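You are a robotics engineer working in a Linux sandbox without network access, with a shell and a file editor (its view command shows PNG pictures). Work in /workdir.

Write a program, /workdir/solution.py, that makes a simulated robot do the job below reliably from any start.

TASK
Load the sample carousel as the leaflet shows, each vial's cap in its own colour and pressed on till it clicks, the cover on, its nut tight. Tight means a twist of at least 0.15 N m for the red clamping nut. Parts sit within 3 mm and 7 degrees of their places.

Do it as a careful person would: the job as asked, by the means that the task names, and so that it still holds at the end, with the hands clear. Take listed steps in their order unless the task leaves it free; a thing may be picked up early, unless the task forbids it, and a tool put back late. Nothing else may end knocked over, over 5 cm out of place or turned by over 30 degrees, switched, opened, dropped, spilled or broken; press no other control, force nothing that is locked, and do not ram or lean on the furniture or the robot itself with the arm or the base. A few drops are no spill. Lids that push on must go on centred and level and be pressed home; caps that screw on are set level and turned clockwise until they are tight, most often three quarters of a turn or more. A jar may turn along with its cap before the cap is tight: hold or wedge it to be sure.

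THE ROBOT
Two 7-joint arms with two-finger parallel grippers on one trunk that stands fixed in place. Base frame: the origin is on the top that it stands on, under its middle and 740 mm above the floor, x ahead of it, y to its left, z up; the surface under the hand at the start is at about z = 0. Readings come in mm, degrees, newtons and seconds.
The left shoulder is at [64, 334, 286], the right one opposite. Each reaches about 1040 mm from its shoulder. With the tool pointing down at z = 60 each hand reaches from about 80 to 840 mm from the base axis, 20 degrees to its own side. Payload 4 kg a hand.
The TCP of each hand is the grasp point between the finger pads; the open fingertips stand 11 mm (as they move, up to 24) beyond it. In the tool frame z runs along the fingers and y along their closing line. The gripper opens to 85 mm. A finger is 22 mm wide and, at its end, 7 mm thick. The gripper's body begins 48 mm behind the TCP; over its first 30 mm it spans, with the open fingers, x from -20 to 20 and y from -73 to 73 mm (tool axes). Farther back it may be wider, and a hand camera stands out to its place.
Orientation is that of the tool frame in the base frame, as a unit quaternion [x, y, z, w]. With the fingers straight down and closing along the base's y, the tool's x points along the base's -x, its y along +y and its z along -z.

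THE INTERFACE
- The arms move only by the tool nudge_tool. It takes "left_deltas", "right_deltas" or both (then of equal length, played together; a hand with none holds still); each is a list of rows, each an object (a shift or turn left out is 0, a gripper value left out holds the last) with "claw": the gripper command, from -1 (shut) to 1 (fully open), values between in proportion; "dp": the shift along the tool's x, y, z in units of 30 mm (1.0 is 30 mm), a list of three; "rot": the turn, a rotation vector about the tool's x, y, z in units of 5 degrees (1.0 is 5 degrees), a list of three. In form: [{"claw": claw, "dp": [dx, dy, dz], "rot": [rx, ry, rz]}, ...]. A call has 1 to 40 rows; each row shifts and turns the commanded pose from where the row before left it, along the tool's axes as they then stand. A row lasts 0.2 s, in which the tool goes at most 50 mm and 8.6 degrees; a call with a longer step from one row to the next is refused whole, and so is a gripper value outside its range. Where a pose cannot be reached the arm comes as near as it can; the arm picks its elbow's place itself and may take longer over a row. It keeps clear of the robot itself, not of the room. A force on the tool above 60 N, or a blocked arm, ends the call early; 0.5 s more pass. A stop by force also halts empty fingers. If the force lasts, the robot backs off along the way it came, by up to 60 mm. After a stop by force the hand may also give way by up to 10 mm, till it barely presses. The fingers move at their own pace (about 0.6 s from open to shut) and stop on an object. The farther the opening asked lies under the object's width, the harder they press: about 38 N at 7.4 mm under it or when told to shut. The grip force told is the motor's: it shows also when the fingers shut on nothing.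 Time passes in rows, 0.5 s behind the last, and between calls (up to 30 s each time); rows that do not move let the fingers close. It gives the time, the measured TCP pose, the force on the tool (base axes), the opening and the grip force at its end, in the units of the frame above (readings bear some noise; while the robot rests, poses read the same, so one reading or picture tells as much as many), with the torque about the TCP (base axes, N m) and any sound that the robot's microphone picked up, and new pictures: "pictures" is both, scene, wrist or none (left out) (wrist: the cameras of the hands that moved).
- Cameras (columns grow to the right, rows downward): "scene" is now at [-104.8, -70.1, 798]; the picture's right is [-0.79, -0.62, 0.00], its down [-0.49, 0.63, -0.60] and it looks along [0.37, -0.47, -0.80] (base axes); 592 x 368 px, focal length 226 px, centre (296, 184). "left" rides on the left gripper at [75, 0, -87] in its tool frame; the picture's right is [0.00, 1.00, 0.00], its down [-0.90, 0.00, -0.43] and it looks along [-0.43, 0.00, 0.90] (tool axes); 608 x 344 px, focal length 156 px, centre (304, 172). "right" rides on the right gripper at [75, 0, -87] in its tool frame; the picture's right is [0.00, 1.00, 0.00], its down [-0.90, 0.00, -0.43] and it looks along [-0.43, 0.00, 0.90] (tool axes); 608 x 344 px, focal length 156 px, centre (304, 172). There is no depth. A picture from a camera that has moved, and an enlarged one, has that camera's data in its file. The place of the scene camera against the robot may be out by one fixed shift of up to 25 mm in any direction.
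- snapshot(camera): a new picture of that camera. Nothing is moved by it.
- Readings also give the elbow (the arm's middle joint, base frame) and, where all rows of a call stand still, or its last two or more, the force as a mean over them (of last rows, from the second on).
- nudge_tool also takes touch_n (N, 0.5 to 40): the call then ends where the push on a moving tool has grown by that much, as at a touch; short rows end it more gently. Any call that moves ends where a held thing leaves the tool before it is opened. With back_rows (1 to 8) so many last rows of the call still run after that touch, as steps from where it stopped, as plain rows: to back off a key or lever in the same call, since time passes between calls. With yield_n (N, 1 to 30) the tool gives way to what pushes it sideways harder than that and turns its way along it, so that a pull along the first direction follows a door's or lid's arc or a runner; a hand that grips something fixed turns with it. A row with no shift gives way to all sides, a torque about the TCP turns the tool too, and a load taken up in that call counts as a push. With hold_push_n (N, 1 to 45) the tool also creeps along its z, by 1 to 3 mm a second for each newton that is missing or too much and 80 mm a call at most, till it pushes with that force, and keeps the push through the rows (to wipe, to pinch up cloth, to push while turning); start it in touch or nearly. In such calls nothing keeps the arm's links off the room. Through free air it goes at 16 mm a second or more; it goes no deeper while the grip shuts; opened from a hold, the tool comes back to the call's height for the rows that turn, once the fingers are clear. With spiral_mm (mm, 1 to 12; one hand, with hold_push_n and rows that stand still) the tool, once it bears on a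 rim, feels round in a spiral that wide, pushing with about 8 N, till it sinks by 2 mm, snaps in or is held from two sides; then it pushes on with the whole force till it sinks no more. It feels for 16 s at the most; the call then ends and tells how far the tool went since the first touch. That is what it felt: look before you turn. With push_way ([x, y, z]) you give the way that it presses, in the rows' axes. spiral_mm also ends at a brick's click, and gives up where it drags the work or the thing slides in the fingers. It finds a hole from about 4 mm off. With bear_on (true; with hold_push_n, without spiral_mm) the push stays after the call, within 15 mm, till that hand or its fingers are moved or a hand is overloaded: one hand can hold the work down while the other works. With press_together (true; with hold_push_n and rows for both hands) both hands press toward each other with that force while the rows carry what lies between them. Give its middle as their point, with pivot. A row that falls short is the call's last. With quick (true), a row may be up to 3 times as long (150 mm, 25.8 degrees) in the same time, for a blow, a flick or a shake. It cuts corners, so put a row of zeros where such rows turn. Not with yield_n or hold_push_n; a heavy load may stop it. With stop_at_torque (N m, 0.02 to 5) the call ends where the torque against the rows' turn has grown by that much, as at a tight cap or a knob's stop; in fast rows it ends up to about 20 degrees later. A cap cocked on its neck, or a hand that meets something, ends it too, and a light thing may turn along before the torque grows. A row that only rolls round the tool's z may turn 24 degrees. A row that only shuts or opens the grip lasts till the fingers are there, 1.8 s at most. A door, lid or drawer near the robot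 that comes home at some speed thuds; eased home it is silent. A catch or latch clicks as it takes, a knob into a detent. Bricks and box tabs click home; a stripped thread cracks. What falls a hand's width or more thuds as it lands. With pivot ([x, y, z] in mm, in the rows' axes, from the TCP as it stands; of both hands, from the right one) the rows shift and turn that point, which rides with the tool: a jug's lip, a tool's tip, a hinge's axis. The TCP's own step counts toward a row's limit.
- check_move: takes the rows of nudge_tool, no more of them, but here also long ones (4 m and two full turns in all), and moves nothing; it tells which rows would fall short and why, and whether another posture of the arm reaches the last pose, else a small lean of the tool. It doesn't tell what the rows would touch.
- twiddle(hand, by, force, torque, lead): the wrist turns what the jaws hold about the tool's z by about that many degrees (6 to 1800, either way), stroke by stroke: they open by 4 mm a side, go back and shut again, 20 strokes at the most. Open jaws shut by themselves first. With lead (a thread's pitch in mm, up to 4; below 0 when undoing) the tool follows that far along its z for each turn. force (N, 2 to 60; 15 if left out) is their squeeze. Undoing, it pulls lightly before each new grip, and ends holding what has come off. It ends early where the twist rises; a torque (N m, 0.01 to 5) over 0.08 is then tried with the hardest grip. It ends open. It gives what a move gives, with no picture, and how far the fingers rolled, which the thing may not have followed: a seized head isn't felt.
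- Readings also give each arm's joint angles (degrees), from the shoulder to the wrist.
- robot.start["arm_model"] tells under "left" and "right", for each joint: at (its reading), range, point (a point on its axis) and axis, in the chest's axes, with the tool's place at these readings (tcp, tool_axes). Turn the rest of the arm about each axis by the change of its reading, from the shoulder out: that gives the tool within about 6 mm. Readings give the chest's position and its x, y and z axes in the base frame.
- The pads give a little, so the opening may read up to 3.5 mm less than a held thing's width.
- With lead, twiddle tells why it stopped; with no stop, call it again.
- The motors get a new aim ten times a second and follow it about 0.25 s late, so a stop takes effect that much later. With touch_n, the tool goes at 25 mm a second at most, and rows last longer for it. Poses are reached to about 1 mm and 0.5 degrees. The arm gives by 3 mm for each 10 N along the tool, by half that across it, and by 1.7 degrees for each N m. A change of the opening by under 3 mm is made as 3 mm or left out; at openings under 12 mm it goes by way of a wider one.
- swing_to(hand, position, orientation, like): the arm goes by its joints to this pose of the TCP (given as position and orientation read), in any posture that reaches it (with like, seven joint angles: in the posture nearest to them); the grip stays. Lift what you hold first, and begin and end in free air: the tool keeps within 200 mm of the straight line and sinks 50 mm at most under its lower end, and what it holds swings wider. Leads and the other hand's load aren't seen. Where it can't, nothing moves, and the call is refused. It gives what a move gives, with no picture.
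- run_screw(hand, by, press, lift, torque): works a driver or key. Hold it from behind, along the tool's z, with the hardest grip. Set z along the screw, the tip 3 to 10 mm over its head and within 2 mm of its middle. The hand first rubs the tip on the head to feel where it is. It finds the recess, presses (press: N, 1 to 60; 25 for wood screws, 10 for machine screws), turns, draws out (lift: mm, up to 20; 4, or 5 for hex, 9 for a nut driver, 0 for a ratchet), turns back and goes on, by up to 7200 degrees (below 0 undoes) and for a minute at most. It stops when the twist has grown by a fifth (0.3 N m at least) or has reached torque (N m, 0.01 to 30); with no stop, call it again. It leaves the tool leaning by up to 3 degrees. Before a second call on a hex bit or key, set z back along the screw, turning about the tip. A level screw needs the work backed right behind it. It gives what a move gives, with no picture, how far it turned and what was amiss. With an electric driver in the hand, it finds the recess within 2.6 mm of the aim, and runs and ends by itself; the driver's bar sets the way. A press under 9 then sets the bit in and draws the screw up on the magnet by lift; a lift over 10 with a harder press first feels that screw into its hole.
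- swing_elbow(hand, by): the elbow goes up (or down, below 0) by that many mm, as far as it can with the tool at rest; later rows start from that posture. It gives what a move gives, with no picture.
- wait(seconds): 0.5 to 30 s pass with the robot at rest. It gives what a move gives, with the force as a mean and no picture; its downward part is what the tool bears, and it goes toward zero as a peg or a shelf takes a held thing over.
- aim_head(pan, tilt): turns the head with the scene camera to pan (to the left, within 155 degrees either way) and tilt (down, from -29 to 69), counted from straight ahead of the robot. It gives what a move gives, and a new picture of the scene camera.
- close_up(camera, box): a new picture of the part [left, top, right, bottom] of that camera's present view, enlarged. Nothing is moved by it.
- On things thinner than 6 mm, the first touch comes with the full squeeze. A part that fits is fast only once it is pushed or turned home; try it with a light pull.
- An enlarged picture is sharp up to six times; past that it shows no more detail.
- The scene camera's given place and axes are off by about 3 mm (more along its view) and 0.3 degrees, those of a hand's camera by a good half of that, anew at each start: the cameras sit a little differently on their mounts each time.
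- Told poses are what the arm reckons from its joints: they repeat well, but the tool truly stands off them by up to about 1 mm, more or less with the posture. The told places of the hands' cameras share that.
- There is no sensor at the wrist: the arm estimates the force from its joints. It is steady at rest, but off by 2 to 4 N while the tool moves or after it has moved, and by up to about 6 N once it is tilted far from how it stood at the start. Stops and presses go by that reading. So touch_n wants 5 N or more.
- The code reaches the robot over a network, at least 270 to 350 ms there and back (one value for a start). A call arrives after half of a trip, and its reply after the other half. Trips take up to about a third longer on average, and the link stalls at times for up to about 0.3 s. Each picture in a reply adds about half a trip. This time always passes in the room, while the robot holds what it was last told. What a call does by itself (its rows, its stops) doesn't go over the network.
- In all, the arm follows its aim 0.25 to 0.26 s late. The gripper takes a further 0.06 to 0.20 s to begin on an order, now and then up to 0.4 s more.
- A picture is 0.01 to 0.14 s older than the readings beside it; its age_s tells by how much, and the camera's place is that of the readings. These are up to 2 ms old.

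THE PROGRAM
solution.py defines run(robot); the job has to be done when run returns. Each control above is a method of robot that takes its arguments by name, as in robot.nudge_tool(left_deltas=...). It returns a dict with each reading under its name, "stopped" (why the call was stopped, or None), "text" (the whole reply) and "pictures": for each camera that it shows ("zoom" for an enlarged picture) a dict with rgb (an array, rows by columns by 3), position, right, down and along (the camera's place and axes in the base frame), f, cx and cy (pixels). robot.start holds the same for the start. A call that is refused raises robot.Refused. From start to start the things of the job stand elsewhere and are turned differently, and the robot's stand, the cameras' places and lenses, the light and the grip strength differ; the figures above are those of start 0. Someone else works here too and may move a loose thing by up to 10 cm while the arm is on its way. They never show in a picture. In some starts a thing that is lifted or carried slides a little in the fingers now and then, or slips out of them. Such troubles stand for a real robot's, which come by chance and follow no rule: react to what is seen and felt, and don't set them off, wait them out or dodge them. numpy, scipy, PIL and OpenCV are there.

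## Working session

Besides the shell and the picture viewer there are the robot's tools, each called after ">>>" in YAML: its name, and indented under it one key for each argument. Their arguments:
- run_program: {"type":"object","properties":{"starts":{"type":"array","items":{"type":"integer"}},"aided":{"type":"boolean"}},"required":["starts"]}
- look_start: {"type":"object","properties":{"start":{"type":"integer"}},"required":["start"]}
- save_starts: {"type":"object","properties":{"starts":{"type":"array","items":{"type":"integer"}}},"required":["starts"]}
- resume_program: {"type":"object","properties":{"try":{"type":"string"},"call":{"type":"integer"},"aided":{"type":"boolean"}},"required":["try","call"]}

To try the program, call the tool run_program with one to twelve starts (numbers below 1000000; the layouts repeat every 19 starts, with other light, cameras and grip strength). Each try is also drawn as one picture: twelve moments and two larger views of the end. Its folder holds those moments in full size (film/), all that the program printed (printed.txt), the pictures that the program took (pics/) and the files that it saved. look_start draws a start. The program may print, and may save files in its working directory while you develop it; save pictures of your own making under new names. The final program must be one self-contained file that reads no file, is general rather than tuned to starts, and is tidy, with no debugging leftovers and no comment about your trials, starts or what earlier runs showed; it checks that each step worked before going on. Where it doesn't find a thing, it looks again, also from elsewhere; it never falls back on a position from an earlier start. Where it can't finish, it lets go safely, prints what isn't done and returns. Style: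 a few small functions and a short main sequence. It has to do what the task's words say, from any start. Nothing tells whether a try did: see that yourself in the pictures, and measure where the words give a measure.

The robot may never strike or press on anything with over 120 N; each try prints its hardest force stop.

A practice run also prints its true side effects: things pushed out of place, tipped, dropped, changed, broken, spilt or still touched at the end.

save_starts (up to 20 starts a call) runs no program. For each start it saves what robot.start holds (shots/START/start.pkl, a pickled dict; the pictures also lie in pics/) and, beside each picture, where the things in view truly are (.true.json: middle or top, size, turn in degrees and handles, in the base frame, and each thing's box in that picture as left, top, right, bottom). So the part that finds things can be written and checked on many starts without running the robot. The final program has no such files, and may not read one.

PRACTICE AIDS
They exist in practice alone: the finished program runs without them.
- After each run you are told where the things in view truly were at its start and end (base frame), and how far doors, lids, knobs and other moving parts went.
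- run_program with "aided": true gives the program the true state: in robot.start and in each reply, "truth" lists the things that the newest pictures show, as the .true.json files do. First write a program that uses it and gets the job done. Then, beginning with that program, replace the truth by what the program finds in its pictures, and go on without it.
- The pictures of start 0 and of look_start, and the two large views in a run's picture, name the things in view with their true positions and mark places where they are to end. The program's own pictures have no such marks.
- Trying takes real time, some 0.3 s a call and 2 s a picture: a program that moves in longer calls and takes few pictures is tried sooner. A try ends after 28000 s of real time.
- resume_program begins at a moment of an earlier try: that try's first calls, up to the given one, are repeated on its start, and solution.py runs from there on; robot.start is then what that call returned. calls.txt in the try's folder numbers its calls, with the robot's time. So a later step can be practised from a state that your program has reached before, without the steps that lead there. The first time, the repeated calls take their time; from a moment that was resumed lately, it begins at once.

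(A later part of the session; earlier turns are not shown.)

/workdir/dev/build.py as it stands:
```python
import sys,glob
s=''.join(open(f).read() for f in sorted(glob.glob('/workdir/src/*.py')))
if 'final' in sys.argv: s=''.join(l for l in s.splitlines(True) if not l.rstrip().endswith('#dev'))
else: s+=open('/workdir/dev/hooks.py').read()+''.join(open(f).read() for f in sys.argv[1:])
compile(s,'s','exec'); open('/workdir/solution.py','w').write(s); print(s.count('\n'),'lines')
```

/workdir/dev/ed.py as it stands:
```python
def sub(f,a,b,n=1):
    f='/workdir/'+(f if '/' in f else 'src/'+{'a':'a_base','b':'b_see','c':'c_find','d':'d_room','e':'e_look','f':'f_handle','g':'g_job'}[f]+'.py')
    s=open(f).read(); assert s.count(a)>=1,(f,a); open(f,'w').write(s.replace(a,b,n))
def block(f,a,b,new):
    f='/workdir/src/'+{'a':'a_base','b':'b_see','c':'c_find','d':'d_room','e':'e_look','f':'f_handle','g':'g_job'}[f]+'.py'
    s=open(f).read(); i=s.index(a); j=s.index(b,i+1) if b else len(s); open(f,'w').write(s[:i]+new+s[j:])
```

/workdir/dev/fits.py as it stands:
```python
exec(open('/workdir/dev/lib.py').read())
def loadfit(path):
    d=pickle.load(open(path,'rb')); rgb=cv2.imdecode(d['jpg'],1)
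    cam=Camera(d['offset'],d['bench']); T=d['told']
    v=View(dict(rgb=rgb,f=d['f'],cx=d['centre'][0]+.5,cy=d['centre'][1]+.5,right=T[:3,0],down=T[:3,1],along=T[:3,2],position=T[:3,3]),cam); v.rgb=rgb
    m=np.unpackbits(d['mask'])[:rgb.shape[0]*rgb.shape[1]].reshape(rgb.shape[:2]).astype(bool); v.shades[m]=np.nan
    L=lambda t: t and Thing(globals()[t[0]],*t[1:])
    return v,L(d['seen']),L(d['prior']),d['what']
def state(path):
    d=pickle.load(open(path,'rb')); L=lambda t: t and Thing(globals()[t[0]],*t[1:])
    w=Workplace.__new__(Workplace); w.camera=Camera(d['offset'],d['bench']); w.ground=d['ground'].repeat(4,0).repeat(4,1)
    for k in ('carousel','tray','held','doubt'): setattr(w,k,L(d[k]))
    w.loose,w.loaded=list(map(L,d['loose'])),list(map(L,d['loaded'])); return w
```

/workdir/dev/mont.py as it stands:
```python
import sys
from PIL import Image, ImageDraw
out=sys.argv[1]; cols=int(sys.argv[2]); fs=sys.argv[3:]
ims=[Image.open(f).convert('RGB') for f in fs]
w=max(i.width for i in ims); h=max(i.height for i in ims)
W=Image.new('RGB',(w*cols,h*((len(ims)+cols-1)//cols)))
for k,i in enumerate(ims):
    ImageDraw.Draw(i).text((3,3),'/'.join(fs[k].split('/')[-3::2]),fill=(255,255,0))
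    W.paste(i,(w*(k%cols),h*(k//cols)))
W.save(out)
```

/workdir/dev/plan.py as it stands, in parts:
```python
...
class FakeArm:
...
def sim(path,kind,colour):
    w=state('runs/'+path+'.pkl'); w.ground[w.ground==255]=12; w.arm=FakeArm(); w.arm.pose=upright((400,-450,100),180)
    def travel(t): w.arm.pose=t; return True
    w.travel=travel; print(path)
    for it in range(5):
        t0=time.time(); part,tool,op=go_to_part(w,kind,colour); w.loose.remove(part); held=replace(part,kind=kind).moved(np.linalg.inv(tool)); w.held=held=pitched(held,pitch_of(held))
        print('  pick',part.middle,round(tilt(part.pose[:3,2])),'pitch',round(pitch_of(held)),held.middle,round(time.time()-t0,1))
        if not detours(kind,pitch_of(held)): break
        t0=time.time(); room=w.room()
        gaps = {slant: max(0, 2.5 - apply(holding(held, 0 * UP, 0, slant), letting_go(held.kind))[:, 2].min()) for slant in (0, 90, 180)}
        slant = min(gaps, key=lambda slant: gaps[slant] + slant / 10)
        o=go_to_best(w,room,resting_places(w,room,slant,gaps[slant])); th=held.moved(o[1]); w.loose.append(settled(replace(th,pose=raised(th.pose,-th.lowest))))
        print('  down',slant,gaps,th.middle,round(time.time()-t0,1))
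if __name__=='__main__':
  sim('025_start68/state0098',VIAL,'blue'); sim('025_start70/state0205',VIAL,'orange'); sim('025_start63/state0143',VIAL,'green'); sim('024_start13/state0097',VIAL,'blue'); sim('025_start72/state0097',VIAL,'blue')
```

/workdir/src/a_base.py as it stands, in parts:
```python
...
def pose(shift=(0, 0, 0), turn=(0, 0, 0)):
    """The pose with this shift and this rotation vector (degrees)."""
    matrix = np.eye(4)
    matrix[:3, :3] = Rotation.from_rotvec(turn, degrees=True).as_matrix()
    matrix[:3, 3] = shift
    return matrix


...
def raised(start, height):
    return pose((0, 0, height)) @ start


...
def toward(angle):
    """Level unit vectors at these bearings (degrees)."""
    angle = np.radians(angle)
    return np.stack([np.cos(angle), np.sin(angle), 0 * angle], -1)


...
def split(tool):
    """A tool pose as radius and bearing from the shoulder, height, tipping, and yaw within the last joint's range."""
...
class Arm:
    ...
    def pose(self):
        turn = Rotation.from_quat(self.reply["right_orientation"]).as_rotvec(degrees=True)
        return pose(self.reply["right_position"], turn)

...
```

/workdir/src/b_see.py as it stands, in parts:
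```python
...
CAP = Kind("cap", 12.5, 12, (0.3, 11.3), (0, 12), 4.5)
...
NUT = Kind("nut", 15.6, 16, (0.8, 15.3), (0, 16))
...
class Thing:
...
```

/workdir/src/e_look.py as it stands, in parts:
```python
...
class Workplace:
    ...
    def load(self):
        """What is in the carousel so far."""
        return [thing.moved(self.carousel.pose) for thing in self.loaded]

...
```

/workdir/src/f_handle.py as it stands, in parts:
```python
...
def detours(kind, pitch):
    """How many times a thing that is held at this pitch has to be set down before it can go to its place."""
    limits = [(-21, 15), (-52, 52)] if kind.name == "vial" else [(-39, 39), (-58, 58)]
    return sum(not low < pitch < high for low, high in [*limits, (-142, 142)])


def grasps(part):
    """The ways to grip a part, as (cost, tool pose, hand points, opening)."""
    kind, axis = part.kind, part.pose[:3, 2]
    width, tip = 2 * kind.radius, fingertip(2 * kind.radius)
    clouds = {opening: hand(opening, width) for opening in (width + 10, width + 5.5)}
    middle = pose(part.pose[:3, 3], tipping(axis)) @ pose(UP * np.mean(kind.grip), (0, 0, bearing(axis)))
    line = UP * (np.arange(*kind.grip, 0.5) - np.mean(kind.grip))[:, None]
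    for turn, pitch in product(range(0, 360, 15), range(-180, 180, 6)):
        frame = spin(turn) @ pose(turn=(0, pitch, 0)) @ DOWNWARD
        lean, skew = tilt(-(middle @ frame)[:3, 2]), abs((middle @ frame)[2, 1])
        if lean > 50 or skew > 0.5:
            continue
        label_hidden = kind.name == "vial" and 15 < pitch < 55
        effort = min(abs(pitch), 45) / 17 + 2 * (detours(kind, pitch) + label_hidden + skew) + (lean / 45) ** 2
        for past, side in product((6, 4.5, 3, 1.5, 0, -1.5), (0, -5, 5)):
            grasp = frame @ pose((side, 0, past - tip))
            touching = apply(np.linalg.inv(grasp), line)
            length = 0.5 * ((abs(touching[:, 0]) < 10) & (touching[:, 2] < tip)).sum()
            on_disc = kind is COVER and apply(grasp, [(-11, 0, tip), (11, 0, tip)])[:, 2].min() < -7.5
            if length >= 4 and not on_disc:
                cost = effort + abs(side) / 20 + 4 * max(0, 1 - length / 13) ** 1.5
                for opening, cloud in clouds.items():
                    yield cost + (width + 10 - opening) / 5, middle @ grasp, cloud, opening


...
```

```bash
cd /workdir && awk '/cap_vial 3/{f=1} /cap_vial 4/{f=0} f' runs/027_start89/log.txt | cut -c1-170 | grep -v above | head -90
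```

```text
543s c340 ===== cap_vial 3
543s c340 choose 1.71 5 (199.4 -16.2 -257.9 3.1 11.6 0.0 165.0) 0
552s c345 hover orange cap (249.8 -390.8 6.0) 0.00 1.00 (0.4 -0.2 0.0)
556s c347 gripped 24.90 28.70 (-0.4 -0.0 -1.1)
558s c349 in hand orange cap 0.97 (4.9 -0.0 20.2) (-0.2 -0.0 -0.2) -12.41
558s c349 choose 1.23 3 (577.7 -30.1 -214.2 11.8 3.8 0.0 108.0) 0
564s c353 track 1.00 (0.0 0.3) 0.25
568s c355 in hand orange cap 0.53 (5.2 -0.0 19.4) (0.3 0.0 -0.8) -11.09
568s c356 in place orange vial 0.61 (0.2 0.6 -0.0) 0.00
572s c359 lower cap True (0.8 -0.2 7.7) 52.60 
572s c360 in hand orange cap 0.46 (5.4 -0.0 18.9) (0.2 0.0 -0.5) -12.92
575s c363 in hand orange cap 0.46 (6.0 -0.0 18.6) (0.6 -0.0 -0.3) -10.73
575s c364 in place orange vial 0.62 (0.1 0.5 -0.0) 0.00
579s c367 lower cap True (-0.1 0.3 9.6) 54.62 
579s c368 in hand orange cap 0.42 (5.9 -0.0 17.6) (-0.1 -0.0 -1.0) -12.79
582s c371 in hand orange cap 0.42 (6.5 -0.0 17.2) (0.6 0.0 -0.5) -12.65
582s c372 in place orange vial 0.75 (0.2 0.2 -0.0) 0.00
586s c375 lower cap True (0.4 -1.0 10.0) 55.05 
586s c376 in hand orange cap 0.43 (6.7 -0.0 16.4) (0.3 0.0 -0.7) -14.37
589s c379 in hand orange cap 0.41 (6.8 0.0 16.1) (0.0 0.0 -0.3) -12.93
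589s c380 in place orange vial 0.58 (0.1 0.6 -0.0) 0.00
594s c383 lower cap True (1.3 0.1 11.3) 56.19 
594s c384 in hand orange cap 0.42 (7.0 0.0 15.7) (0.2 0.0 -0.4) -15.00
596s c387 in hand orange cap 0.43 (7.1 0.0 15.4) (0.1 0.0 -0.3) -14.37
596s c388 in place orange vial 0.59 (0.2 0.6 -0.0) 0.00
601s c391 lower cap True (1.4 -0.9 10.8) 55.74 
601s c392 in hand orange cap 0.44 (6.7 -0.0 15.4) (-0.4 -0.0 -0.1) -16.93
603s c395 in hand orange cap 0.41 (6.8 -0.0 15.4) (0.1 -0.0 0.0) -14.14
603s c396 in place orange vial 0.57 (-0.1 0.7 -0.0) 0.00
608s c399 lower cap True (-0.4 -0.5 10.8) 55.75 
608s c400 in hand orange cap 0.43 (6.4 -0.0 15.3) (-0.4 -0.0 -0.1) -20.25
610s c403 in hand orange cap 0.39 (6.8 -0.0 15.3) (0.4 0.0 -0.0) -20.64
610s c404 in place orange vial 0.55 (-0.0 0.7 -0.0) 0.00
615s c407 lower cap True (0.6 -0.3 10.4) 55.36 
615s c408 in hand orange cap 0.42 (6.6 -0.0 14.9) (-0.2 -0.0 -0.4) -20.78
618s c411 in hand orange cap 0.42 (6.6 -0.0 15.1) (-0.1 0.0 0.2) -23.27
618s c412 in place orange vial 0.54 (0.1 0.4 -0.0) 0.00
622s c415 lower cap True (0.3 -0.3 11.0) 56.00 
622s c416 in hand orange cap 0.38 (6.8 -0.0 14.7) (0.3 -0.0 -0.4) -21.25
624s c419 in hand orange cap 0.40 (6.9 -0.0 14.8) (0.1 -0.0 0.1) -22.48
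624s c420 in place orange vial 0.59 (-0.0 0.3 -0.0) 0.00
629s c423 lower cap True (-0.1 0.5 11.8) 56.83 
629s c424 in hand orange cap 0.42 (6.7 -0.1 14.5) (-0.2 -0.0 -0.3) -20.94
632s c427 in hand orange cap 0.41 (7.4 -0.0 14.3) (0.8 0.0 -0.2) -20.33
632s c428 in place orange vial 0.57 (0.1 0.4 -0.0) 0.00
636s c431 lower cap True (0.1 0.1 10.5) 55.41 
636s c432 in hand orange cap 0.42 (7.1 -0.0 13.9) (-0.4 -0.0 -0.5) -19.94
639s c435 in hand orange cap 0.41 (7.2 -0.0 14.3) (0.1 -0.0 0.4) -21.69
639s c436 in place orange vial 0.61 (-0.1 0.3 -0.0) 0.00
643s c439 lower cap True (0.5 -0.3 11.4) 56.36 
643s c440 in hand orange cap 0.42 (6.7 -0.0 13.9) (-0.5 0.0 -0.4) -22.43
646s c443 in hand orange cap 0.39 (7.1 -0.0 14.4) (0.3 -0.0 0.5) -24.12
646s c444 in place orange vial 0.61 (-0.0 0.4 -0.0) 0.00
651s c447 lower cap True (1.2 -0.1 10.1) 55.07 
651s c448 in hand orange cap 0.39 (6.8 -0.0 14.4) (-0.3 0.0 0.0) -24.14
653s c451 in hand orange cap 0.39 (6.5 -0.0 14.8) (-0.3 0.0 0.3) -26.90
653s c452 in place orange vial 0.58 (0.2 0.2 -0.0) 0.00
658s c455 lower cap True (0.4 -1.6 11.0) 56.00 
658s c456 in hand orange cap 0.42 (6.9 -0.1 14.3) (0.3 -0.0 -0.5) -23.85
660s c459 in hand orange cap 0.40 (7.1 -0.1 14.6) (0.3 -0.0 0.4) -26.22
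660s c460 in place orange vial 0.59 (0.0 0.3 -0.0) 0.00
665s c463 lower cap True (1.8 0.7 10.7) 55.70 
665s c464 in hand orange cap 0.39 (7.0 -0.1 14.3) (-0.1 0.0 -0.3) -26.83
667s c465 TROUBLE the orange cap does not go into its place
667s c465 ===== cap_vial 3
667s c465 choose 6.67 5 (635.6 -25.5 -256.7 26.4 -4.7 -0.0 80.0) 0
676s c469 set down 0 7.38 True (-0.4 0.8 -2.0)
679s c471 choose 0.81 5 (268.5 -18.9 -252.5 0.0 -0.0 -0.0 225.0) 0
688s c476 hover orange cap (312.0 -422.0 12.0) 0.00 0.91 (-0.2 0.3 0.0)
692s c478 gripped 25.20 29.00 (0.3 0.8 0.6)
694s c480 in hand orange cap 0.90 (-0.5 0.0 22.2) (0.3 0.0 0.1) -0.46
694s c480 choose 0.36 3 (577.3 -30.1 -212.8 0.1 -0.4 -0.0 18.0) 0
702s c484 track 0.95 (0.3 -0.3) -0.09
705s c486 in hand orange cap 0.83 (-1.2 0.0 22.0) (-0.7 0.0 -0.3) -1.63
705s c487 in place orange vial 0.75 (0.1 -0.2 0.0) 0.00
710s c490 lower cap True (0.1 -0.4 1.6) 46.50 
710s c491 in hand orange cap 0.91 (-1.3 0.0 22.1) (-0.1 0.0 0.1) -1.09
712s c492 press None snap 43.21 [0.20 0.90 17.30]
717s c496 in place orange cap 0.95 (0.7 0.0 0.7) 1.63
```

```bash
cd /workdir && awk '/fit_nut/{f=1} f' runs/027_start89/log.txt | cut -c1-170 | grep -v above | head -50; grep -B4 -A8 TROUBLE runs/027_start77/log.txt runs/027_start85/log.txt | cut -c1-220
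```

```text
924s c633 ===== fit_nut
963s c654 search nut (506.6 -619.0) 0.52 (378.5 -449.2) 0.81
976s c660 inspect nut (775.3 -831.3 7.1) 21.34 0.96
976s c660 choose 5.42 5 (869.0 -34.7 -252.5 -21.0 -25.0 0.0 139.9) 0
982s c664 hover nut (777.5 -833.2 14.6) 21.34 0.98 (-0.0 -0.2 -0.0)
986s c666 gripped 31.90 28.80 (0.3 -0.1 -0.6)
988s c668 in hand nut 0.82 (-4.7 -0.0 19.0) (0.2 -0.0 0.4) 53.49
988s c668 choose 7.32 5 (602.2 -45.3 -260.6 46.3 -26.7 -0.0 240.0) 0
990s c671    arm (-76.0 89.7 -77.0 27.3 27.6 101.8 106.4) elbow 293.90  None None
994s c672    arm (-74.9 94.4 -74.9 24.5 28.1 100.1 111.1) elbow 260.00  None stopped in row 3 (right hand): the force on the tool changed by as much as was asked; the com
998s c672 set down 0 2.36 True (-0.2 0.2 1.5)
998s c673    arm (-74.9 94.4 -74.9 24.5 28.1 100.1 111.1) elbow 260.00  None None
1000s c674    arm (-75.7 91.6 -75.0 26.3 26.8 100.9 108.8) elbow 280.00  None None
1001s c674 choose 0.00 5 (598.8 -44.1 -260.3 0.0 -0.0 -0.0 105.0) 0
1001s c676    arm (-75.9 89.0 -75.2 26.9 25.5 102.0 106.9) elbow 299.20  None None
1009s c679 hover nut (487.8 -751.8 8.0) 0.00 0.81 (-0.4 0.7 0.0)
1014s c681 gripped 31.60 28.90 (0.4 0.1 0.6)
1016s c683 in hand nut 0.75 (0.8 0.0 15.9) (0.8 0.0 -2.4) 3.27
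1016s c683 choose 0.68 5 (529.3 -32.3 -165.1 -1.6 -2.8 0.0 150.0) 0
1020s c687 track 0.97 (0.3 -0.2) 0.00
1022s c689 in hand nut 0.82 (1.5 0.0 15.3) (0.7 0.0 -0.6) 4.66
1022s c690 track 0.97 (-0.0 -0.1) 0.00
1026s c693 lower nut True (0.5 -0.3 4.1) 101.03 snap
1028s c696 in hand nut 0.85 (1.9 0.1 15.0) (0.4 0.0 -0.3) 7.25
1028s c697 track 0.97 (-1.0 0.7) 0.00
1033s c700 lower nut True (0.0 -0.4 -0.4) 96.61 snap
1036s c703 in place nut 0.92 (0.1 0.2 -0.4) 0.67
1043s c707 track 0.91 (-0.1 0.0) 0.40
1043s c708 in place nut 1.00 (-0.3 -0.3 7.3) 0.15
1055s c713 stroke 219.68 False (-0.2 0.1 -1.2)
1058s c715    feel [0.16 0.15] 0.01 -1.33
1067s c718 track 0.93 (-0.2 -0.0) -0.14
1067s c719 in place nut 0.98 (-0.2 -0.2 6.2) 0.13
1080s c724 stroke 219.84 False (0.1 -0.5 -1.6)
1083s c726    feel [0.21 0.20] 0.01 -1.83
1092s c729 track 0.92 (0.3 -0.1) 0.02
1092s c730 in place nut 1.00 (-0.2 -0.3 5.5) 0.09
1105s c735 stroke 219.89 False (-0.2 -0.2 -0.7)
1108s c737    feel [0.17 0.15] 0.02 -0.93
1117s c740 track 0.93 (0.1 -0.1) -0.13
1117s c741 in place nut 1.00 (-0.3 -0.3 4.7) 0.29
1133s c746 stroke 219.92 False (-0.0 -0.1 -0.5)
1136s c748    feel [0.17 0.14] 0.03 -0.83
1144s c751 track 0.90 (0.1 0.2) 0.09
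1144s c752 in place nut 1.00 (-0.3 -0.4 4.0) 0.27
1161s c757 stroke 220.15 False (-0.0 -0.1 -0.8)
1164s c759    feel [0.14 0.13] 0.01 -1.03
1173s c762 track 0.92 (0.0 0.0) -0.00
1173s c763 in place nut 1.00 (-0.2 -0.3 3.0) 0.06
1178s c768    arm (-45.2 42.6 -21.2 84.2 17.4 56.2 73.3) elbow 597.00  None stopped in row 7 (right hand): the torque grew by the amount asked; the commanded pose is now 
runs/027_start77/log.txt-475s c296 ===== cap_vial 3
runs/027_start77/log.txt-475s c296 choose 1.06 4 (263.0 -38.1 -258.5 0.0 -0.0 -0.0 60.0) 0
runs/027_start77/log.txt-484s c301 hover orange cap (267.4 -492.9 6.0) 0.00 0.97 (-0.2 -0.4 0.0)
runs/027_start77/log.txt-489s c303 gripped 0.00 19.80 (-0.2 0.0 0.1)
runs/027_start77/log.txt:489s c303 TROUBLE the orange cap is not rightly between the fingers
runs/027_start77/log.txt-489s c303 ===== cap_vial 3
runs/027_start77/log.txt-530s c326 search cap (529.0 -564.9) 0.97 (377.9 -448.9) 0.80
runs/027_start77/log.txt-551s c332 examine (267.4 -492.9 0.0) [[orange cap (311.7 -421.4 12.0) 0.00 0.99] [orange cap (184.4 -454.9 6.0) 0.00 0.99] [green cap (312.0 -483.6 12.0) 0.00 0.98]]
runs/027_start77/log.txt-565s c338 examine (377.7 -381.0 -0.0) [[orange cap (311.7 -421.6 12.0) 0.00 0.97]]
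runs/027_start77/log.txt-582s c344 examine (445.8 -448.7 0.0) [[orange cap (401.1 -491.1 12.0) 0.00 0.82]]
runs/027_start77/log.txt-582s c344 choose 0.81 5 (268.0 -18.8 -252.5 0.0 -0.0 -0.0 225.0) 0
runs/027_start77/log.txt-589s c348 hover orange cap (311.7 -421.4 12.0) 0.00 0.89 (0.2 -0.0 0.0)
runs/027_start77/log.txt-594s c350 gripped 25.20 23.80 (-0.2 0.7 -0.6)
--
runs/027_start85/log.txt-411s c231 ===== cap_vial 0
runs/027_start85/log.txt-411s c231 choose 0.81 5 (288.0 7.6 -258.5 0.0 -0.0 -0.0 180.0) 0
runs/027_start85/log.txt-420s c236 hover white cap (343.4 -296.7 6.0) 0.00 0.96 (-0.0 0.5 0.0)
runs/027_start85/log.txt-426s c238 gripped 0.00 30.50 (-0.0 0.5 1.0)
runs/027_start85/log.txt:426s c238 TROUBLE the white cap is not rightly between the fingers
runs/027_start85/log.txt-426s c238 ===== cap_vial 0
runs/027_start85/log.txt-469s c261 search cap (512.5 -597.7) 0.90 (377.7 -449.8) 0.74
runs/027_start85/log.txt-484s c267 examine (343.4 -296.7 0.0) [[orange cap (285.6 -354.9 6.0) 0.00 0.97]]
runs/027_start85/log.txt-499s c273 examine (378.1 -381.9 -0.0) [[blue cap (342.7 -453.7 12.0) 0.00 0.98] [orange cap (285.7 -354.6 6.0) 0.00 0.96] [orange cap (311.6 -422.6 12.0) 0.00 0.94]]
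runs/027_start85/log.txt-513s c279 examine (445.6 -450.2 -0.0) []
runs/027_start85/log.txt-527s c285 examine (377.3 -517.7 0.0) [[green cap (304.1 -530.6 6.0) 0.00 0.97] [orange cap (342.9 -515.9 12.0) 0.00 0.97] [blue cap (342.9 -453.5 12.0) 0.00 0.97]]
runs/027_start85/log.txt-548s c291 examine (309.8 -449.4 0.0) [[blue cap (254.7 -455.3 10.0) 24.47 0.99] [orange cap (342.8 -515.8 12.0) 0.00 0.98] [blue cap (342.9 -453.4 12.0) 0.00 0.98] [orange cap (286.0 -354.3 6.0) 
runs/027_start85/log.txt-568s c297 examine (302.0 -532.0 0.0) [[blue cap (254.8 -455.5 10.0) 25.23 0.97] [orange cap (342.9 -516.0 12.0) 0.00 0.97] [blue cap (342.8 -453.6 12.0) 0.00 0.97] [green cap (304.1 -530.7 6.0) 0
```

```bash
cd /workdir && awk '/^1173s/{f=1} f' runs/027_start89/log.txt | cut -c1-170 | grep -v above | head -60; python dev/mont.py pics/m.png 3 runs/027_start89/fit0{349,355,360,368,384,464,773,810}.jpg runs/027_start89/fit0356.jpg
```

```text
1173s c762 track 0.92 (0.0 0.0) -0.00
1173s c763 in place nut 1.00 (-0.2 -0.3 3.0) 0.06
1178s c768    arm (-45.2 42.6 -21.2 84.2 17.4 56.2 73.3) elbow 597.00  None stopped in row 7 (right hand): the torque grew by the amount asked; the commanded pose is now 
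1181s c768 stroke 33.83 True (0.3 0.4 0.3)
1184s c770    feel [0.11 0.10] 0.01 0.07
1188s c773 track 0.49 (0.0 2.6) 3.12
1188s c773 TROUBLE the carousel is not where it was
1188s c773 ===== fit_nut
1231s c795 search carousel (506.2 -618.6) 0.49 (378.4 -449.1) 0.82
1241s c799 track 0.90 (-0.3 0.2) 0.23
1241s c800 in place nut 0.98 (-0.3 -0.4 2.9) 0.23
1256s c805 stroke 219.99 False (-0.1 -0.7 -1.4)
1259s c807    feel [0.19 0.16] 0.03 -1.63
1268s c810 track 0.51 (-0.0 2.8) 3.33
1268s c810 TROUBLE the carousel is not where it was
1268s c810 ===== fit_nut
1311s c832 search carousel (506.5 -618.4) 0.49 (378.5 -449.0) 0.82
1321s c836 track 0.91 (-0.3 -0.3) 0.07
1321s c837 in place nut 0.98 (-0.3 -0.3 1.9) 0.15
1336s c842 stroke 219.93 False (-0.4 -0.3 -0.5)
1339s c844    feel [0.01 0.01] 0.00 -0.63
1348s c847 track 0.91 (-0.3 -0.1) 0.14
1348s c848 in place nut 1.00 (-0.3 -0.3 1.1) 0.02
1360s c853 stroke 219.93 False (0.0 -0.7 -2.1)
1364s c855    feel [0.20 0.18] 0.02 -2.53
1372s c858 track 0.95 (0.5 -0.2) -0.12
1372s c859 in place nut 0.97 (-0.3 -0.4 0.5) 0.30
1378s c864    arm (-45.4 43.0 -21.6 83.4 17.6 57.1 25.8) elbow 595.10  None stopped in row 13 (right hand): the torque grew by the amount asked; the commanded pose is now
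1383s c864 stroke 81.19 True (-0.2 -0.0 0.3)
1386s c866    feel [0.12 0.11] 0.01 0.27
1391s c869 track 0.90 (-0.3 0.1) 0.04
1391s c870 in place nut 0.98 (-0.3 -0.2 -0.2) 0.05
1398s c875    arm (-39.1 41.6 -10.2 84.1 8.2 54.9 2.6) elbow 600.80  None stopped in row 15 (right hand): the torque grew by the amount asked; the commanded pose is now t
1404s c875 stroke 111.69 True (1.2 -0.8 -2.7)
1407s c877    feel [0.36 0.08] 0.28 -3.63
1413s c880 track 0.91 (-0.0 0.0) 0.14
1413s c881 in place nut 1.00 (-0.3 -0.4 -0.3) 0.04
1415s c882 END
```

View /workdir/pics/m.png

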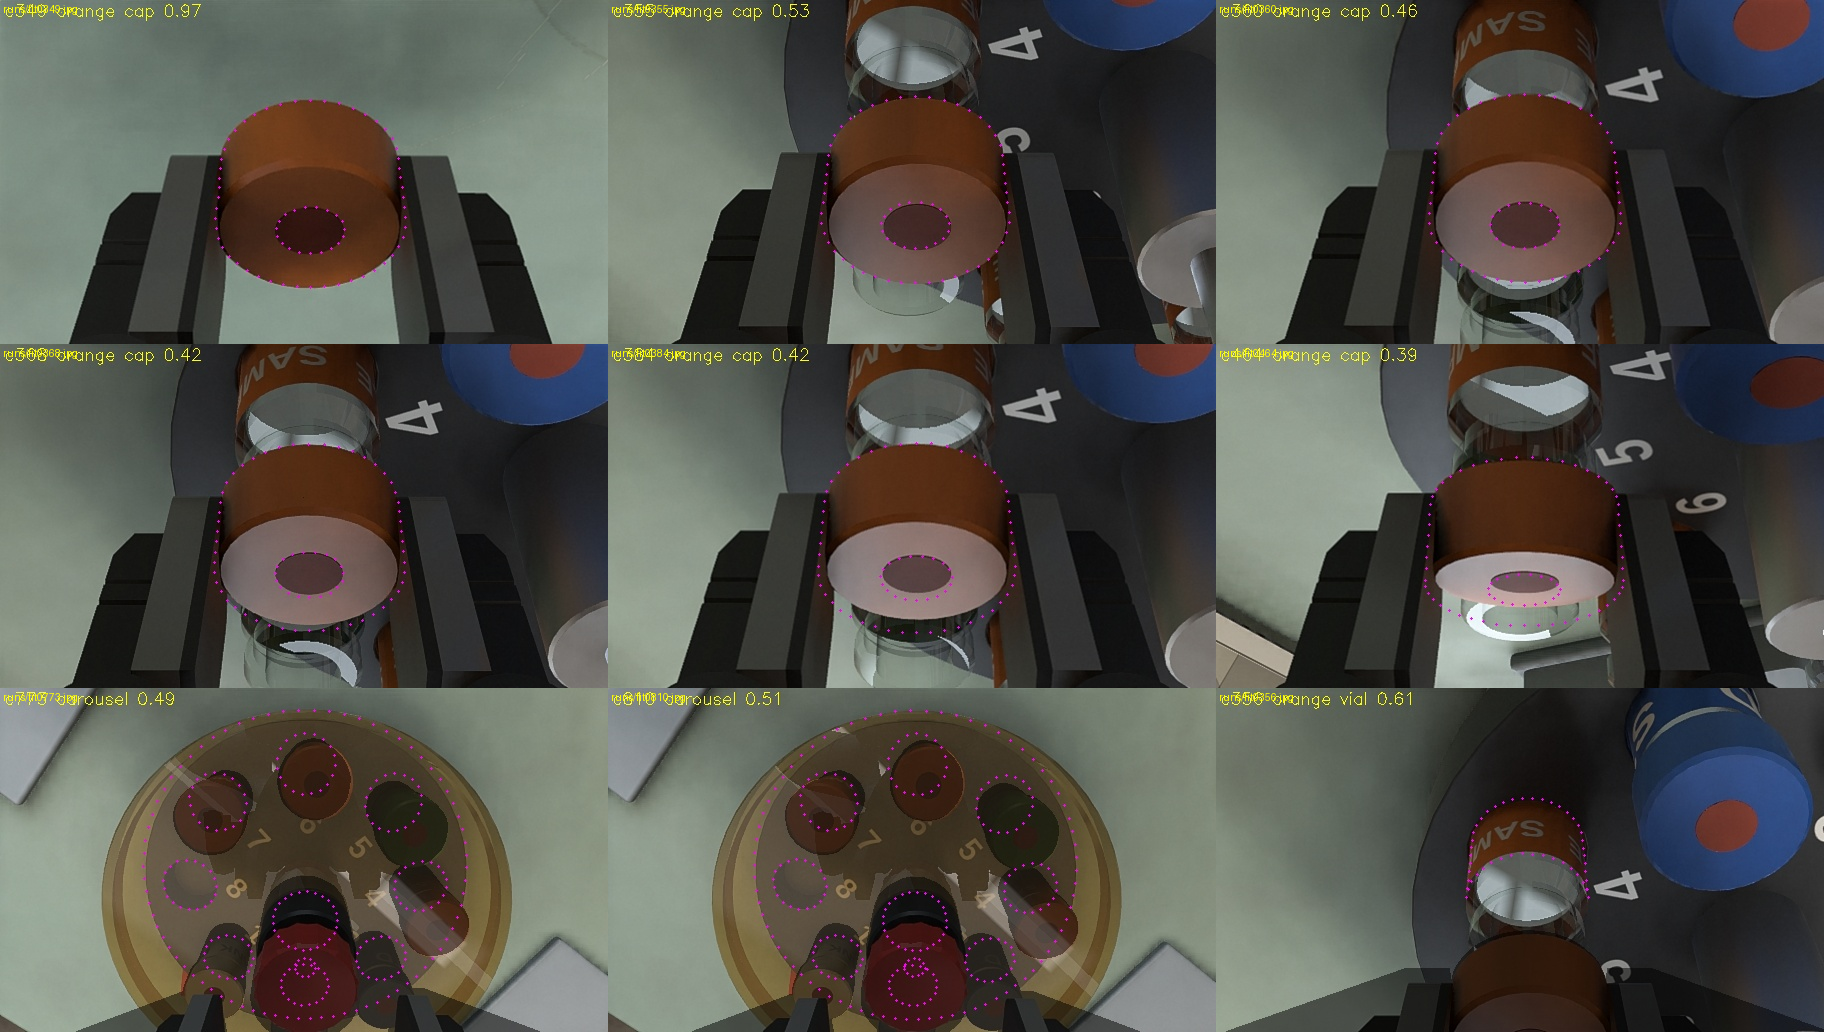

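```bash
cd /workdir && grep -n "examine" runs/027_start91/log.txt | cut -c1-260 | tail -12; ls runs/027_start91/pics | tail -20; python - <<'E'
import json,glob
for f in glob.glob('shots/15/pics/*.true.json')[:1]:
    for t in json.load(open(f)) if isinstance(json.load(open(f)),list) else json.load(open(f)).get('things',[]): print(t)
E
```

```text
4:97s c46 examine (377.9 -518.0 0.0) [[green cap (382.4 -580.9 9.0) 17.99 0.97] [orange cap (322.1 -532.3 9.6) 25.59 0.97] [orange cap (405.2 -515.9 12.0) 0.00 0.96] [white cap (374.0 -484.7 12.0) 0.00 0.75] [blue vial (408.4 -450.9 29.4) 0.15 0.64] [orange ca
5:119s c52 examine (310.2 -450.0 0.0) [[orange cap (322.2 -532.2 10.7) 24.94 0.98] [blue cap (252.1 -470.2 8.8) 16.28 0.95] [blue vial (289.6 -375.8 11.1) 90.00 0.84] [white cap (374.0 -484.5 12.0) 0.00 0.75] [orange vial (305.5 -461.2 29.5) 0.00 0.74] [white 
195:700s c419 examine (378.3 -382.2 -0.0) []
196:713s c425 examine (446.1 -450.2 -0.0) [[orange cap (439.2 -482.1 12.0) 0.00 0.59] [orange vial (439.5 -481.9 29.4) 0.07 0.51]]
200:789s c453 examine (378.2 -382.3 -0.0) []
201:801s c459 examine (445.9 -450.3 -0.0) [[orange cap (439.2 -482.2 12.0) 0.00 0.59] [orange vial (439.5 -482.0 29.4) 0.06 0.52]]
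205:879s c487 examine (378.2 -382.3 -0.0) []
206:891s c493 examine (446.0 -450.4 -0.0) [[orange cap (439.4 -482.3 12.0) 0.00 0.59] [orange vial (439.6 -482.0 29.4) 0.05 0.52]]
210:969s c521 examine (378.4 -382.5 -0.0) []
211:981s c527 examine (446.2 -450.4 -0.0) [[orange cap (439.3 -482.4 12.0) 0.00 0.58] [orange vial (439.6 -482.1 29.4) 0.08 0.52]]
215:1058s c555 examine (378.4 -382.3 -0.0) []
216:1070s c561 examine (446.1 -450.4 -0.0) [[orange cap (439.4 -482.5 12.0) 0.00 0.59] [orange vial (439.7 -482.2 29.4) 0.07 0.51]]
597_right.json
597_right.png
599_right.json
599_right.png
601_right.json
601_right.png
603_right.json
603_right.png
605_zoom.json
605_zoom.png
607_zoom.json
607_zoom.png
609_zoom.json
609_zoom.png
611_zoom.json
611_zoom.png
613_zoom.json
613_zoom.png
615_zoom.json
615_zoom.png
{'name': 'sample carousel', 'centre': [506.0, -622.0, 50.0], 'size': [144.0, 156.0, 99.0], 'yaw': -48.0, 'tilt': 0, 'foot_top_z': [0.0, 99.0], 'box': [200, 131, 223, 151]}
{'name': 'white vial', 'centre': [377.0, -419.0, 30.0], 'size': [22.0, 22.0, 47.0], 'yaw': -45.0, 'tilt': 0, 'foot_top_z': [6.0, 53.0], 'box': [210, 176, 218, 185]}
{'name': 'blue vial', 'centre': [290.0, -376.0, 11.0], 'size': [22.0, 22.0, 47.0], 'yaw': 38.0, 'tilt': 90, 'foot_top_z': [0.0, 22.0], 'box': [224, 195, 231, 208]}
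{'name': 'blue vial', 'centre': [408.0, -450.0, 30.0], 'size': [22.0, 22.0, 47.0], 'yaw': -45.0, 'tilt': 0, 'foot_top_z': [6.0, 53.0], 'box': [209, 167, 216, 175]}
{'name': 'orange vial', 'centre': [305.0, -461.0, 30.0], 'size': [22.0, 22.0, 47.0], 'yaw': -170.0, 'tilt': 0, 'foot_top_z': [6.0, 53.0], 'box': [233, 175, 241, 185]}
{'name': 'green vial', 'centre': [472.0, -449.0, 30.0], 'size': [22.0, 22.0, 47.0], 'yaw': -45.0, 'tilt': 0, 'foot_top_z': [6.0, 53.0], 'box': [194, 161, 203, 170]}
{'name': 'orange vial', 'centre': [358.0, -308.0, 24.0], 'size': [22.0, 22.0, 47.0], 'yaw': 36.0, 'tilt': 0, 'foot_top_z': [0.0, 47.0], 'box': [195, 202, 204, 212]}
{'name': 'orange vial', 'centre': [441.0, -418.0, 30.0], 'size': [22.0, 22.0, 47.0], 'yaw': -45.0, 'tilt': 0, 'foot_top_z': [6.0, 53.0], 'box': [195, 170, 204, 178]}
{'name': 'carousel cover', 'centre': [637.0, -782.0, 23.0], 'size': [152.0, 152.0, 34.0], 'yaw': 139.0, 'tilt': 0, 'foot_top_z': [6.0, 40.0]}
{'name': 'white snap cap', 'centre': [374.0, -484.0, 12.0], 'size': [25.0, 25.0, 12.0], 'yaw': 135.0, 'tilt': 0, 'foot_top_z': [6.0, 18.0], 'box': [223, 168, 230, 175]}
{'name': 'blue snap cap', 'centre': [252.0, -470.0, 9.0], 'size': [25.0, 25.0, 12.0], 'yaw': 83.0, 'tilt': 17, 'foot_top_z': [-1.0, 20.0], 'box': [248, 183, 255, 190]}
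{'name': 'blue snap cap', 'centre': [332.0, -340.0, 6.0], 'size': [25.0, 25.0, 12.0], 'yaw': -134.0, 'tilt': 0, 'foot_top_z': [0.0, 12.0], 'box': [208, 201, 216, 209]}
{'name': 'orange snap cap', 'centre': [322.0, -532.0, 11.0], 'size': [25.0, 25.0, 12.0], 'yaw': 114.0, 'tilt': 25, 'foot_top_z': [-2.0, 23.0], 'box': [241, 164, 248, 171]}
{'name': 'green snap cap', 'centre': [382.0, -580.0, 9.0], 'size': [25.0, 25.0, 12.0], 'yaw': 13.0, 'tilt': 17, 'foot_top_z': [-1.0, 20.0]}
{'name': 'orange snap cap', 'centre': [439.0, -482.0, 13.0], 'size': [25.0, 25.0, 12.0], 'yaw': -124.0, 'tilt': 0, 'foot_top_z': [7.0, 19.0]}
{'name': 'orange snap cap', 'centre': [405.0, -515.0, 12.0], 'size': [25.0, 25.0, 12.0], 'yaw': 135.0, 'tilt': 0, 'foot_top_z': [6.0, 18.0], 'box': [221, 159, 228, 166]}
```

```bash
cd /workdir && python dev/mont.py pics/m.png 2 runs/027_start91/pics/{611,613,615}_zoom.png; ls runs/027_start91/; cat runs/027_start91/calls.txt | sed -n 418,430p | cut -c1-200
```

```text
calls.txt
film
film.png
fit0056.jpg
fit0056.pkl
fit0060.jpg
fit0060.pkl
fit0064.jpg
fit0064.pkl
fit0066.jpg
fit0066.pkl
fit0067.jpg
fit0067.pkl
fit0073.jpg
fit0073.pkl
fit0074.jpg
fit0074.pkl
fit0079.jpg
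fit0079.pkl
fit0083.jpg
fit0083.pkl
fit0087.jpg
fit0087.pkl
fit0089.jpg
fit0089.pkl
fit0090.jpg
fit0090.pkl
fit0096.jpg
fit0096.pkl
fit0097.jpg
fit0097.pkl
fit0102.jpg
fit0102.pkl
fit0106.jpg
fit0106.pkl
fit0117.jpg
fit0117.pkl
fit0121.jpg
fit0121.pkl
fit0132.jpg
fit0132.pkl
fit0136.jpg
fit0136.pkl
fit0140.jpg
fit0140.pkl
fit0142.jpg
fit0142.pkl
fit0143.jpg
fit0143.pkl
fit0149.jpg
fit0149.pkl
fit0150.jpg
fit0150.pkl
fit0155.jpg
fit0155.pkl
fit0159.jpg
fit0159.pkl
fit0163.jpg
fit0163.pkl
fit0165.jpg
fit0165.pkl
fit0166.jpg
fit0166.pkl
fit0172.jpg
fit0172.pkl
fit0173.jpg
fit0173.pkl
fit0178.jpg
fit0178.pkl
fit0182.jpg
fit0182.pkl
fit0186.jpg
fit0186.pkl
fit0188.jpg
fit0188.pkl
fit0189.jpg
fit0189.pkl
fit0195.jpg
fit0195.pkl
fit0196.jpg
fit0196.pkl
fit0201.jpg
fit0201.pkl
fit0205.jpg
fit0205.pkl
fit0209.jpg
fit0209.pkl
fit0211.jpg
fit0211.pkl
fit0212.jpg
fit0212.pkl
fit0218.jpg
fit0218.pkl
fit0219.jpg
fit0219.pkl
fit0224.jpg
fit0224.pkl
fit0228.jpg
fit0228.pkl
fit0232.jpg
fit0232.pkl
fit0234.jpg
fit0234.pkl
fit0235.jpg
fit0235.pkl
fit0241.jpg
fit0241.pkl
fit0242.jpg
fit0242.pkl
fit0247.jpg
fit0247.pkl
fit0251.jpg
fit0251.pkl
fit0255.jpg
fit0255.pkl
fit0257.jpg
fit0257.pkl
fit0258.jpg
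fit0258.pkl
fit0262.jpg
fit0262.pkl
fit0267.jpg
fit0267.pkl
fit0272.jpg
fit0272.pkl
fit0276.jpg
fit0276.pkl
fit0280.jpg
fit0280.pkl
fit0282.jpg
fit0282.pkl
fit0283.jpg
fit0283.pkl
fit0287.jpg
fit0287.pkl
fit0292.jpg
fit0292.pkl
fit0297.jpg
fit0297.pkl
fit0301.jpg
fit0301.pkl
fit0305.jpg
fit0305.pkl
fit0307.jpg
fit0307.pkl
fit0308.jpg
fit0308.pkl
fit0312.jpg
fit0312.pkl
fit0317.jpg
fit0317.pkl
fit0322.jpg
fit0322.pkl
fit0326.jpg
fit0326.pkl
fit0330.jpg
fit0330.pkl
fit0332.jpg
fit0332.pkl
fit0333.jpg
fit0333.pkl
fit0337.jpg
fit0337.pkl
fit0342.jpg
fit0342.pkl
fit0347.jpg
fit0347.pkl
fit0351.jpg
fit0351.pkl
fit0355.jpg
fit0355.pkl
fit0357.jpg
fit0357.pkl
fit0358.jpg
fit0358.pkl
fit0362.jpg
fit0362.pkl
fit0367.jpg
fit0367.pkl
fit0372.jpg
fit0372.pkl
fit0376.jpg
fit0376.pkl
fit0380.jpg
fit0380.pkl
fit0382.jpg
fit0382.pkl
fit0383.jpg
fit0383.pkl
fit0387.jpg
fit0387.pkl
fit0392.jpg
fit0392.pkl
log.txt
pics
printed.txt
solution.py
state0001.pkl
state0052.pkl
state0074.pkl
state0097.pkl
state0150.pkl
state0173.pkl
state0196.pkl
state0219.pkl
state0242.pkl
state0267.pkl
state0292.pkl
state0317.pkl
state0342.pkl
state0367.pkl
state0392.pkl
state0425.pkl
state0459.pkl
state0493.pkl
state0527.pkl
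418 700.0 s nudge_tool
419 700.4 s close_up
420 704.8 s nudge_tool
421 705.2 s close_up
422 708.7 s nudge_tool
423 709.0 s close_up
424 712.8 s nudge_tool
425 713.1 s close_up
426 723.4 s nudge_tool
427 724.9 s nudge_tool
428 734.6 s nudge_tool
429 736.5 s nudge_tool
430 742.1 s nudge_tool
```

View /workdir/pics/m.png

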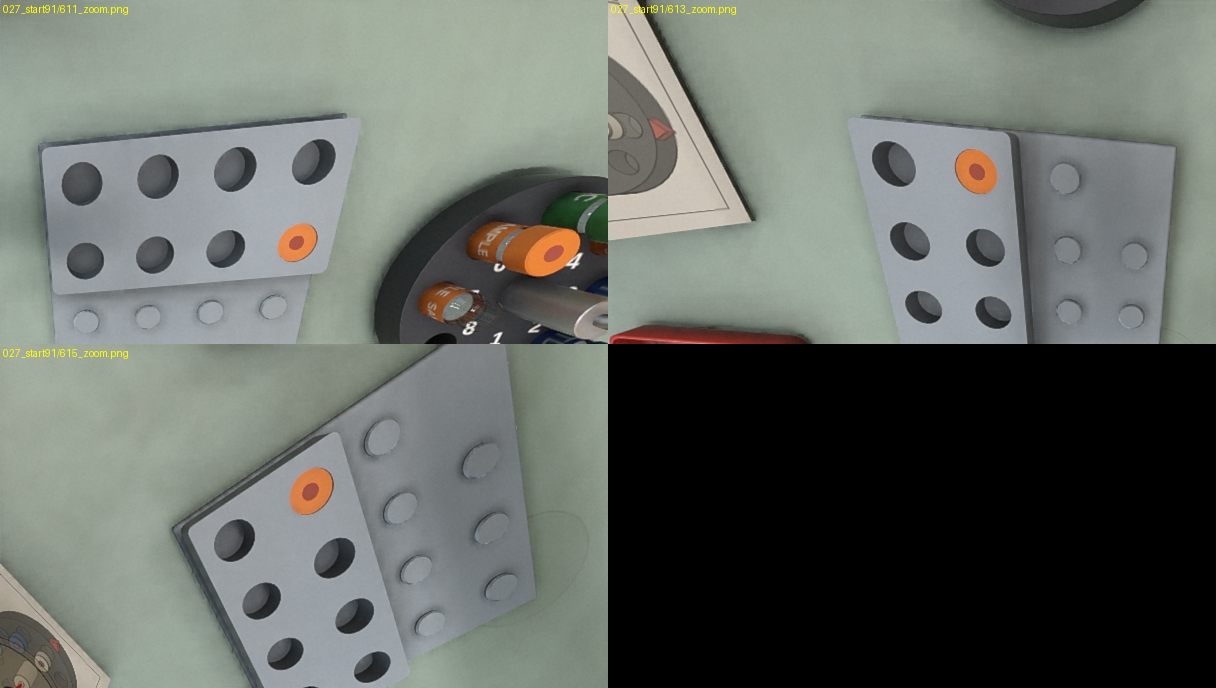

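```bash
cd /workdir
python - <<'E'
exec(open('dev/ed.py').read())
sub('f','''        effort = min(abs(pitch), 45) / 17 + 2 * (detours(kind, pitch) + label_hidden + skew) + (lean / 45) ** 2
        for past, side in product((6, 4.5, 3, 1.5, 0, -1.5), (0, -5, 5)):''','''        effort = min(abs(pitch), 45) / 17 + 2 * (label_hidden + skew) + (lean / 45) ** 2
        effort += (4 if kind.solid else 2) * detours(kind, pitch)
        for past, side in product((6, 4.5, 3, 1.5, 0, -1.5), (0, -5, 5, -7.5, 7.5)):''')
E
python dev/build.py; cat dev/lib.py; cat > dev/plan2.py <<'E'
exec(open('/workdir/dev/plan.py').read().split("if __name__")[0].replace("w.arm=FakeArm();","w.arm=FakeArm(); PREP(w);"))
def put(kind,colour,xy,tiltdeg,az=0):
    def prep(w):
        w.loose=[t for t in w.loose if t.name!=Thing(kind,colour,None).name]
        t=Thing(kind,colour,pose((*xy,0),toward(az+90)*tiltdeg),1); w.loose.append(replace(t,pose=raised(t.pose,-t.lowest)))
    return prep
for xy,t,az in [((264,-582),180,0),((250,-400),180,0),((400,-620),90,30),((400,-620),90,200)]:
    PREP=put(CAP,'orange',xy,t,az); sim('027_start79/state0453',CAP,'orange')
PREP=put(NUT,'red',(600,-620),180); sim('027_start79/state0453',NUT,'red')
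E
OMP_NUM_THREADS=1 python dev/plan2.py
```

```text
1436 lines
import sys,glob,json,pickle; sys.path.insert(0,'/workdir/dev')
exec(''.join(open(f).read() for f in sorted(glob.glob('/workdir/src/*.py'))))
from data import *
import tools
from tools import save
np.set_printoptions(suppress=True,precision=2,linewidth=170)
def mkview(p,cam):
    v=View(p,cam); v.rgb=p['rgb']; return v
def bench_of(pics):
    out=[]
    for p in pics:
        s=View(p,Camera()).shades; m=(s[...,0]<-.02)&(s[...,1]<-.02)&(s[...,0]>-.3)&(s[...,1]>-.35)&(s[...,2]>4.3); out.append(s[m])
    return np.median(np.vstack(out),0)
def pix(v,P):
    s=apply(np.linalg.inv(v.pose),P); return v.f*s[...,:2]/s[...,2:]+v.centre
def show(v,things,k=1,img=None,col=(255,0,255)):
    im=cv2.resize(v.rgb,None,fx=k,fy=k,interpolation=cv2.INTER_CUBIC) if img is None else img
    for t in things:
        for l in t.kind.outline(apply(np.linalg.inv(t.pose),v.pose[:3,3])):
            for u,w in (pix(v,apply(t.pose,l))+.5)*k:
                if abs(u)<1e4 and abs(w)<1e4: cv2.circle(im,(int(u),int(w)),1 if k>1 else 0,col,-1)
    return im
def true_carousel(D):
    t=[t for t in D['truth'] if t['name']=='sample carousel'][0]; a=t['yaw']-90
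    return Thing(CAROUSEL,None,pose(np.array([*t['centre'][:2],0])-5.9*toward(a))@spin(a))
def calibrated(D):
    cam=Camera(); cam.bench=bench_of(D['survey']); V=[mkview(p,cam) for p in D['car']]
    c=fit(true_carousel(D),V,LEVEL,5,True); return cam,fit(c,V,LEVEL,2,True)
027_start79/state0453
     12.70780618829144 4 [ 330.86  -49.59 -257.89   21.     36.37    0.    150.  ] 0 [57. 88. -8. 76.]
  pick [ 264. -582.    6.] 180 pitch 138 [ 7.5  0.  23. ] 1.9
     1.1108827884484667 5 [ 328.81  -53.18 -258.93   30.85  -36.77   -0.    220.  ] 0 [ 53. 113.  45.  57.]
  down 90 {0: np.float64(300.65078629094893), 90: np.float64(4.7518751808700515), 180: 0} [ 272.   -584.     17.25] 1.0
     7.372397315256369 5 [ 328.67  -47.27 -257.32  -23.14   27.58    0.     40.  ] 0 [ 45. 119. -45.  46.]
  pick [ 272.  -584.    12.5] 90 pitch -54 [ 0.  0. 20.] 0.3
     0.9099928073491524 5 [ 362.15  -50.78 -257.21   23.14  -27.58   -0.    220.  ] 0 [ 46. 114.  45.  48.]
  down 90 {0: np.float64(29.652270413459206), 90: np.float64(0.10621424990447892), 180: np.float64(246.7207729929878)} [ 296.   -608.     12.61] 0.7
     7.372397315256371 5 [ 362.15  -50.78 -257.32   23.14  -27.58   -0.     40.  ] 0 [ 46. 114.  45.  48.]
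  pick [ 296.  -608.    12.5] 90 pitch 54 [-0.  0. 20.] 0.2
     6.532601011594516 5 [ 395.98  -50.92 -260.2    34.71  -41.37   -0.    220.  ] 0 [ 59. 100.  48.  67.]
  down 0 {0: np.float64(8.04422057344052), 90: np.float64(0.10621424990448247), 180: np.float64(279.0814527679857)} [ 320.   -632.     14.04] 0.6
     0.8146362536509183 5 [ 396.05  -48.58 -258.5     0.     -0.     -0.    135.  ] 0 [ 38. 116.   0.  26.]
  pick [ 320. -632.    6.] 0 pitch 0 [ 0.   0.  21.5] 1.0
027_start79/state0453Traceback (most recent call last):
  File "/workdir/dev/plan2.py", line 8, in <module>
    PREP=put(CAP,'orange',xy,t,az); sim('027_start79/state0453',CAP,'orange')
                                    ~~~^^^^^^^^^^^^^^^^^^^^^^^^^^^^^^^^^^^^^^
  File "<string>", line 12, in sim
  File "<string>", line 1022, in go_to_part
  File "<string>", line 893, in search
  File "<string>", line 827, in look_round
AttributeError: 'FakeArm' object has no attribute 'aim'
```

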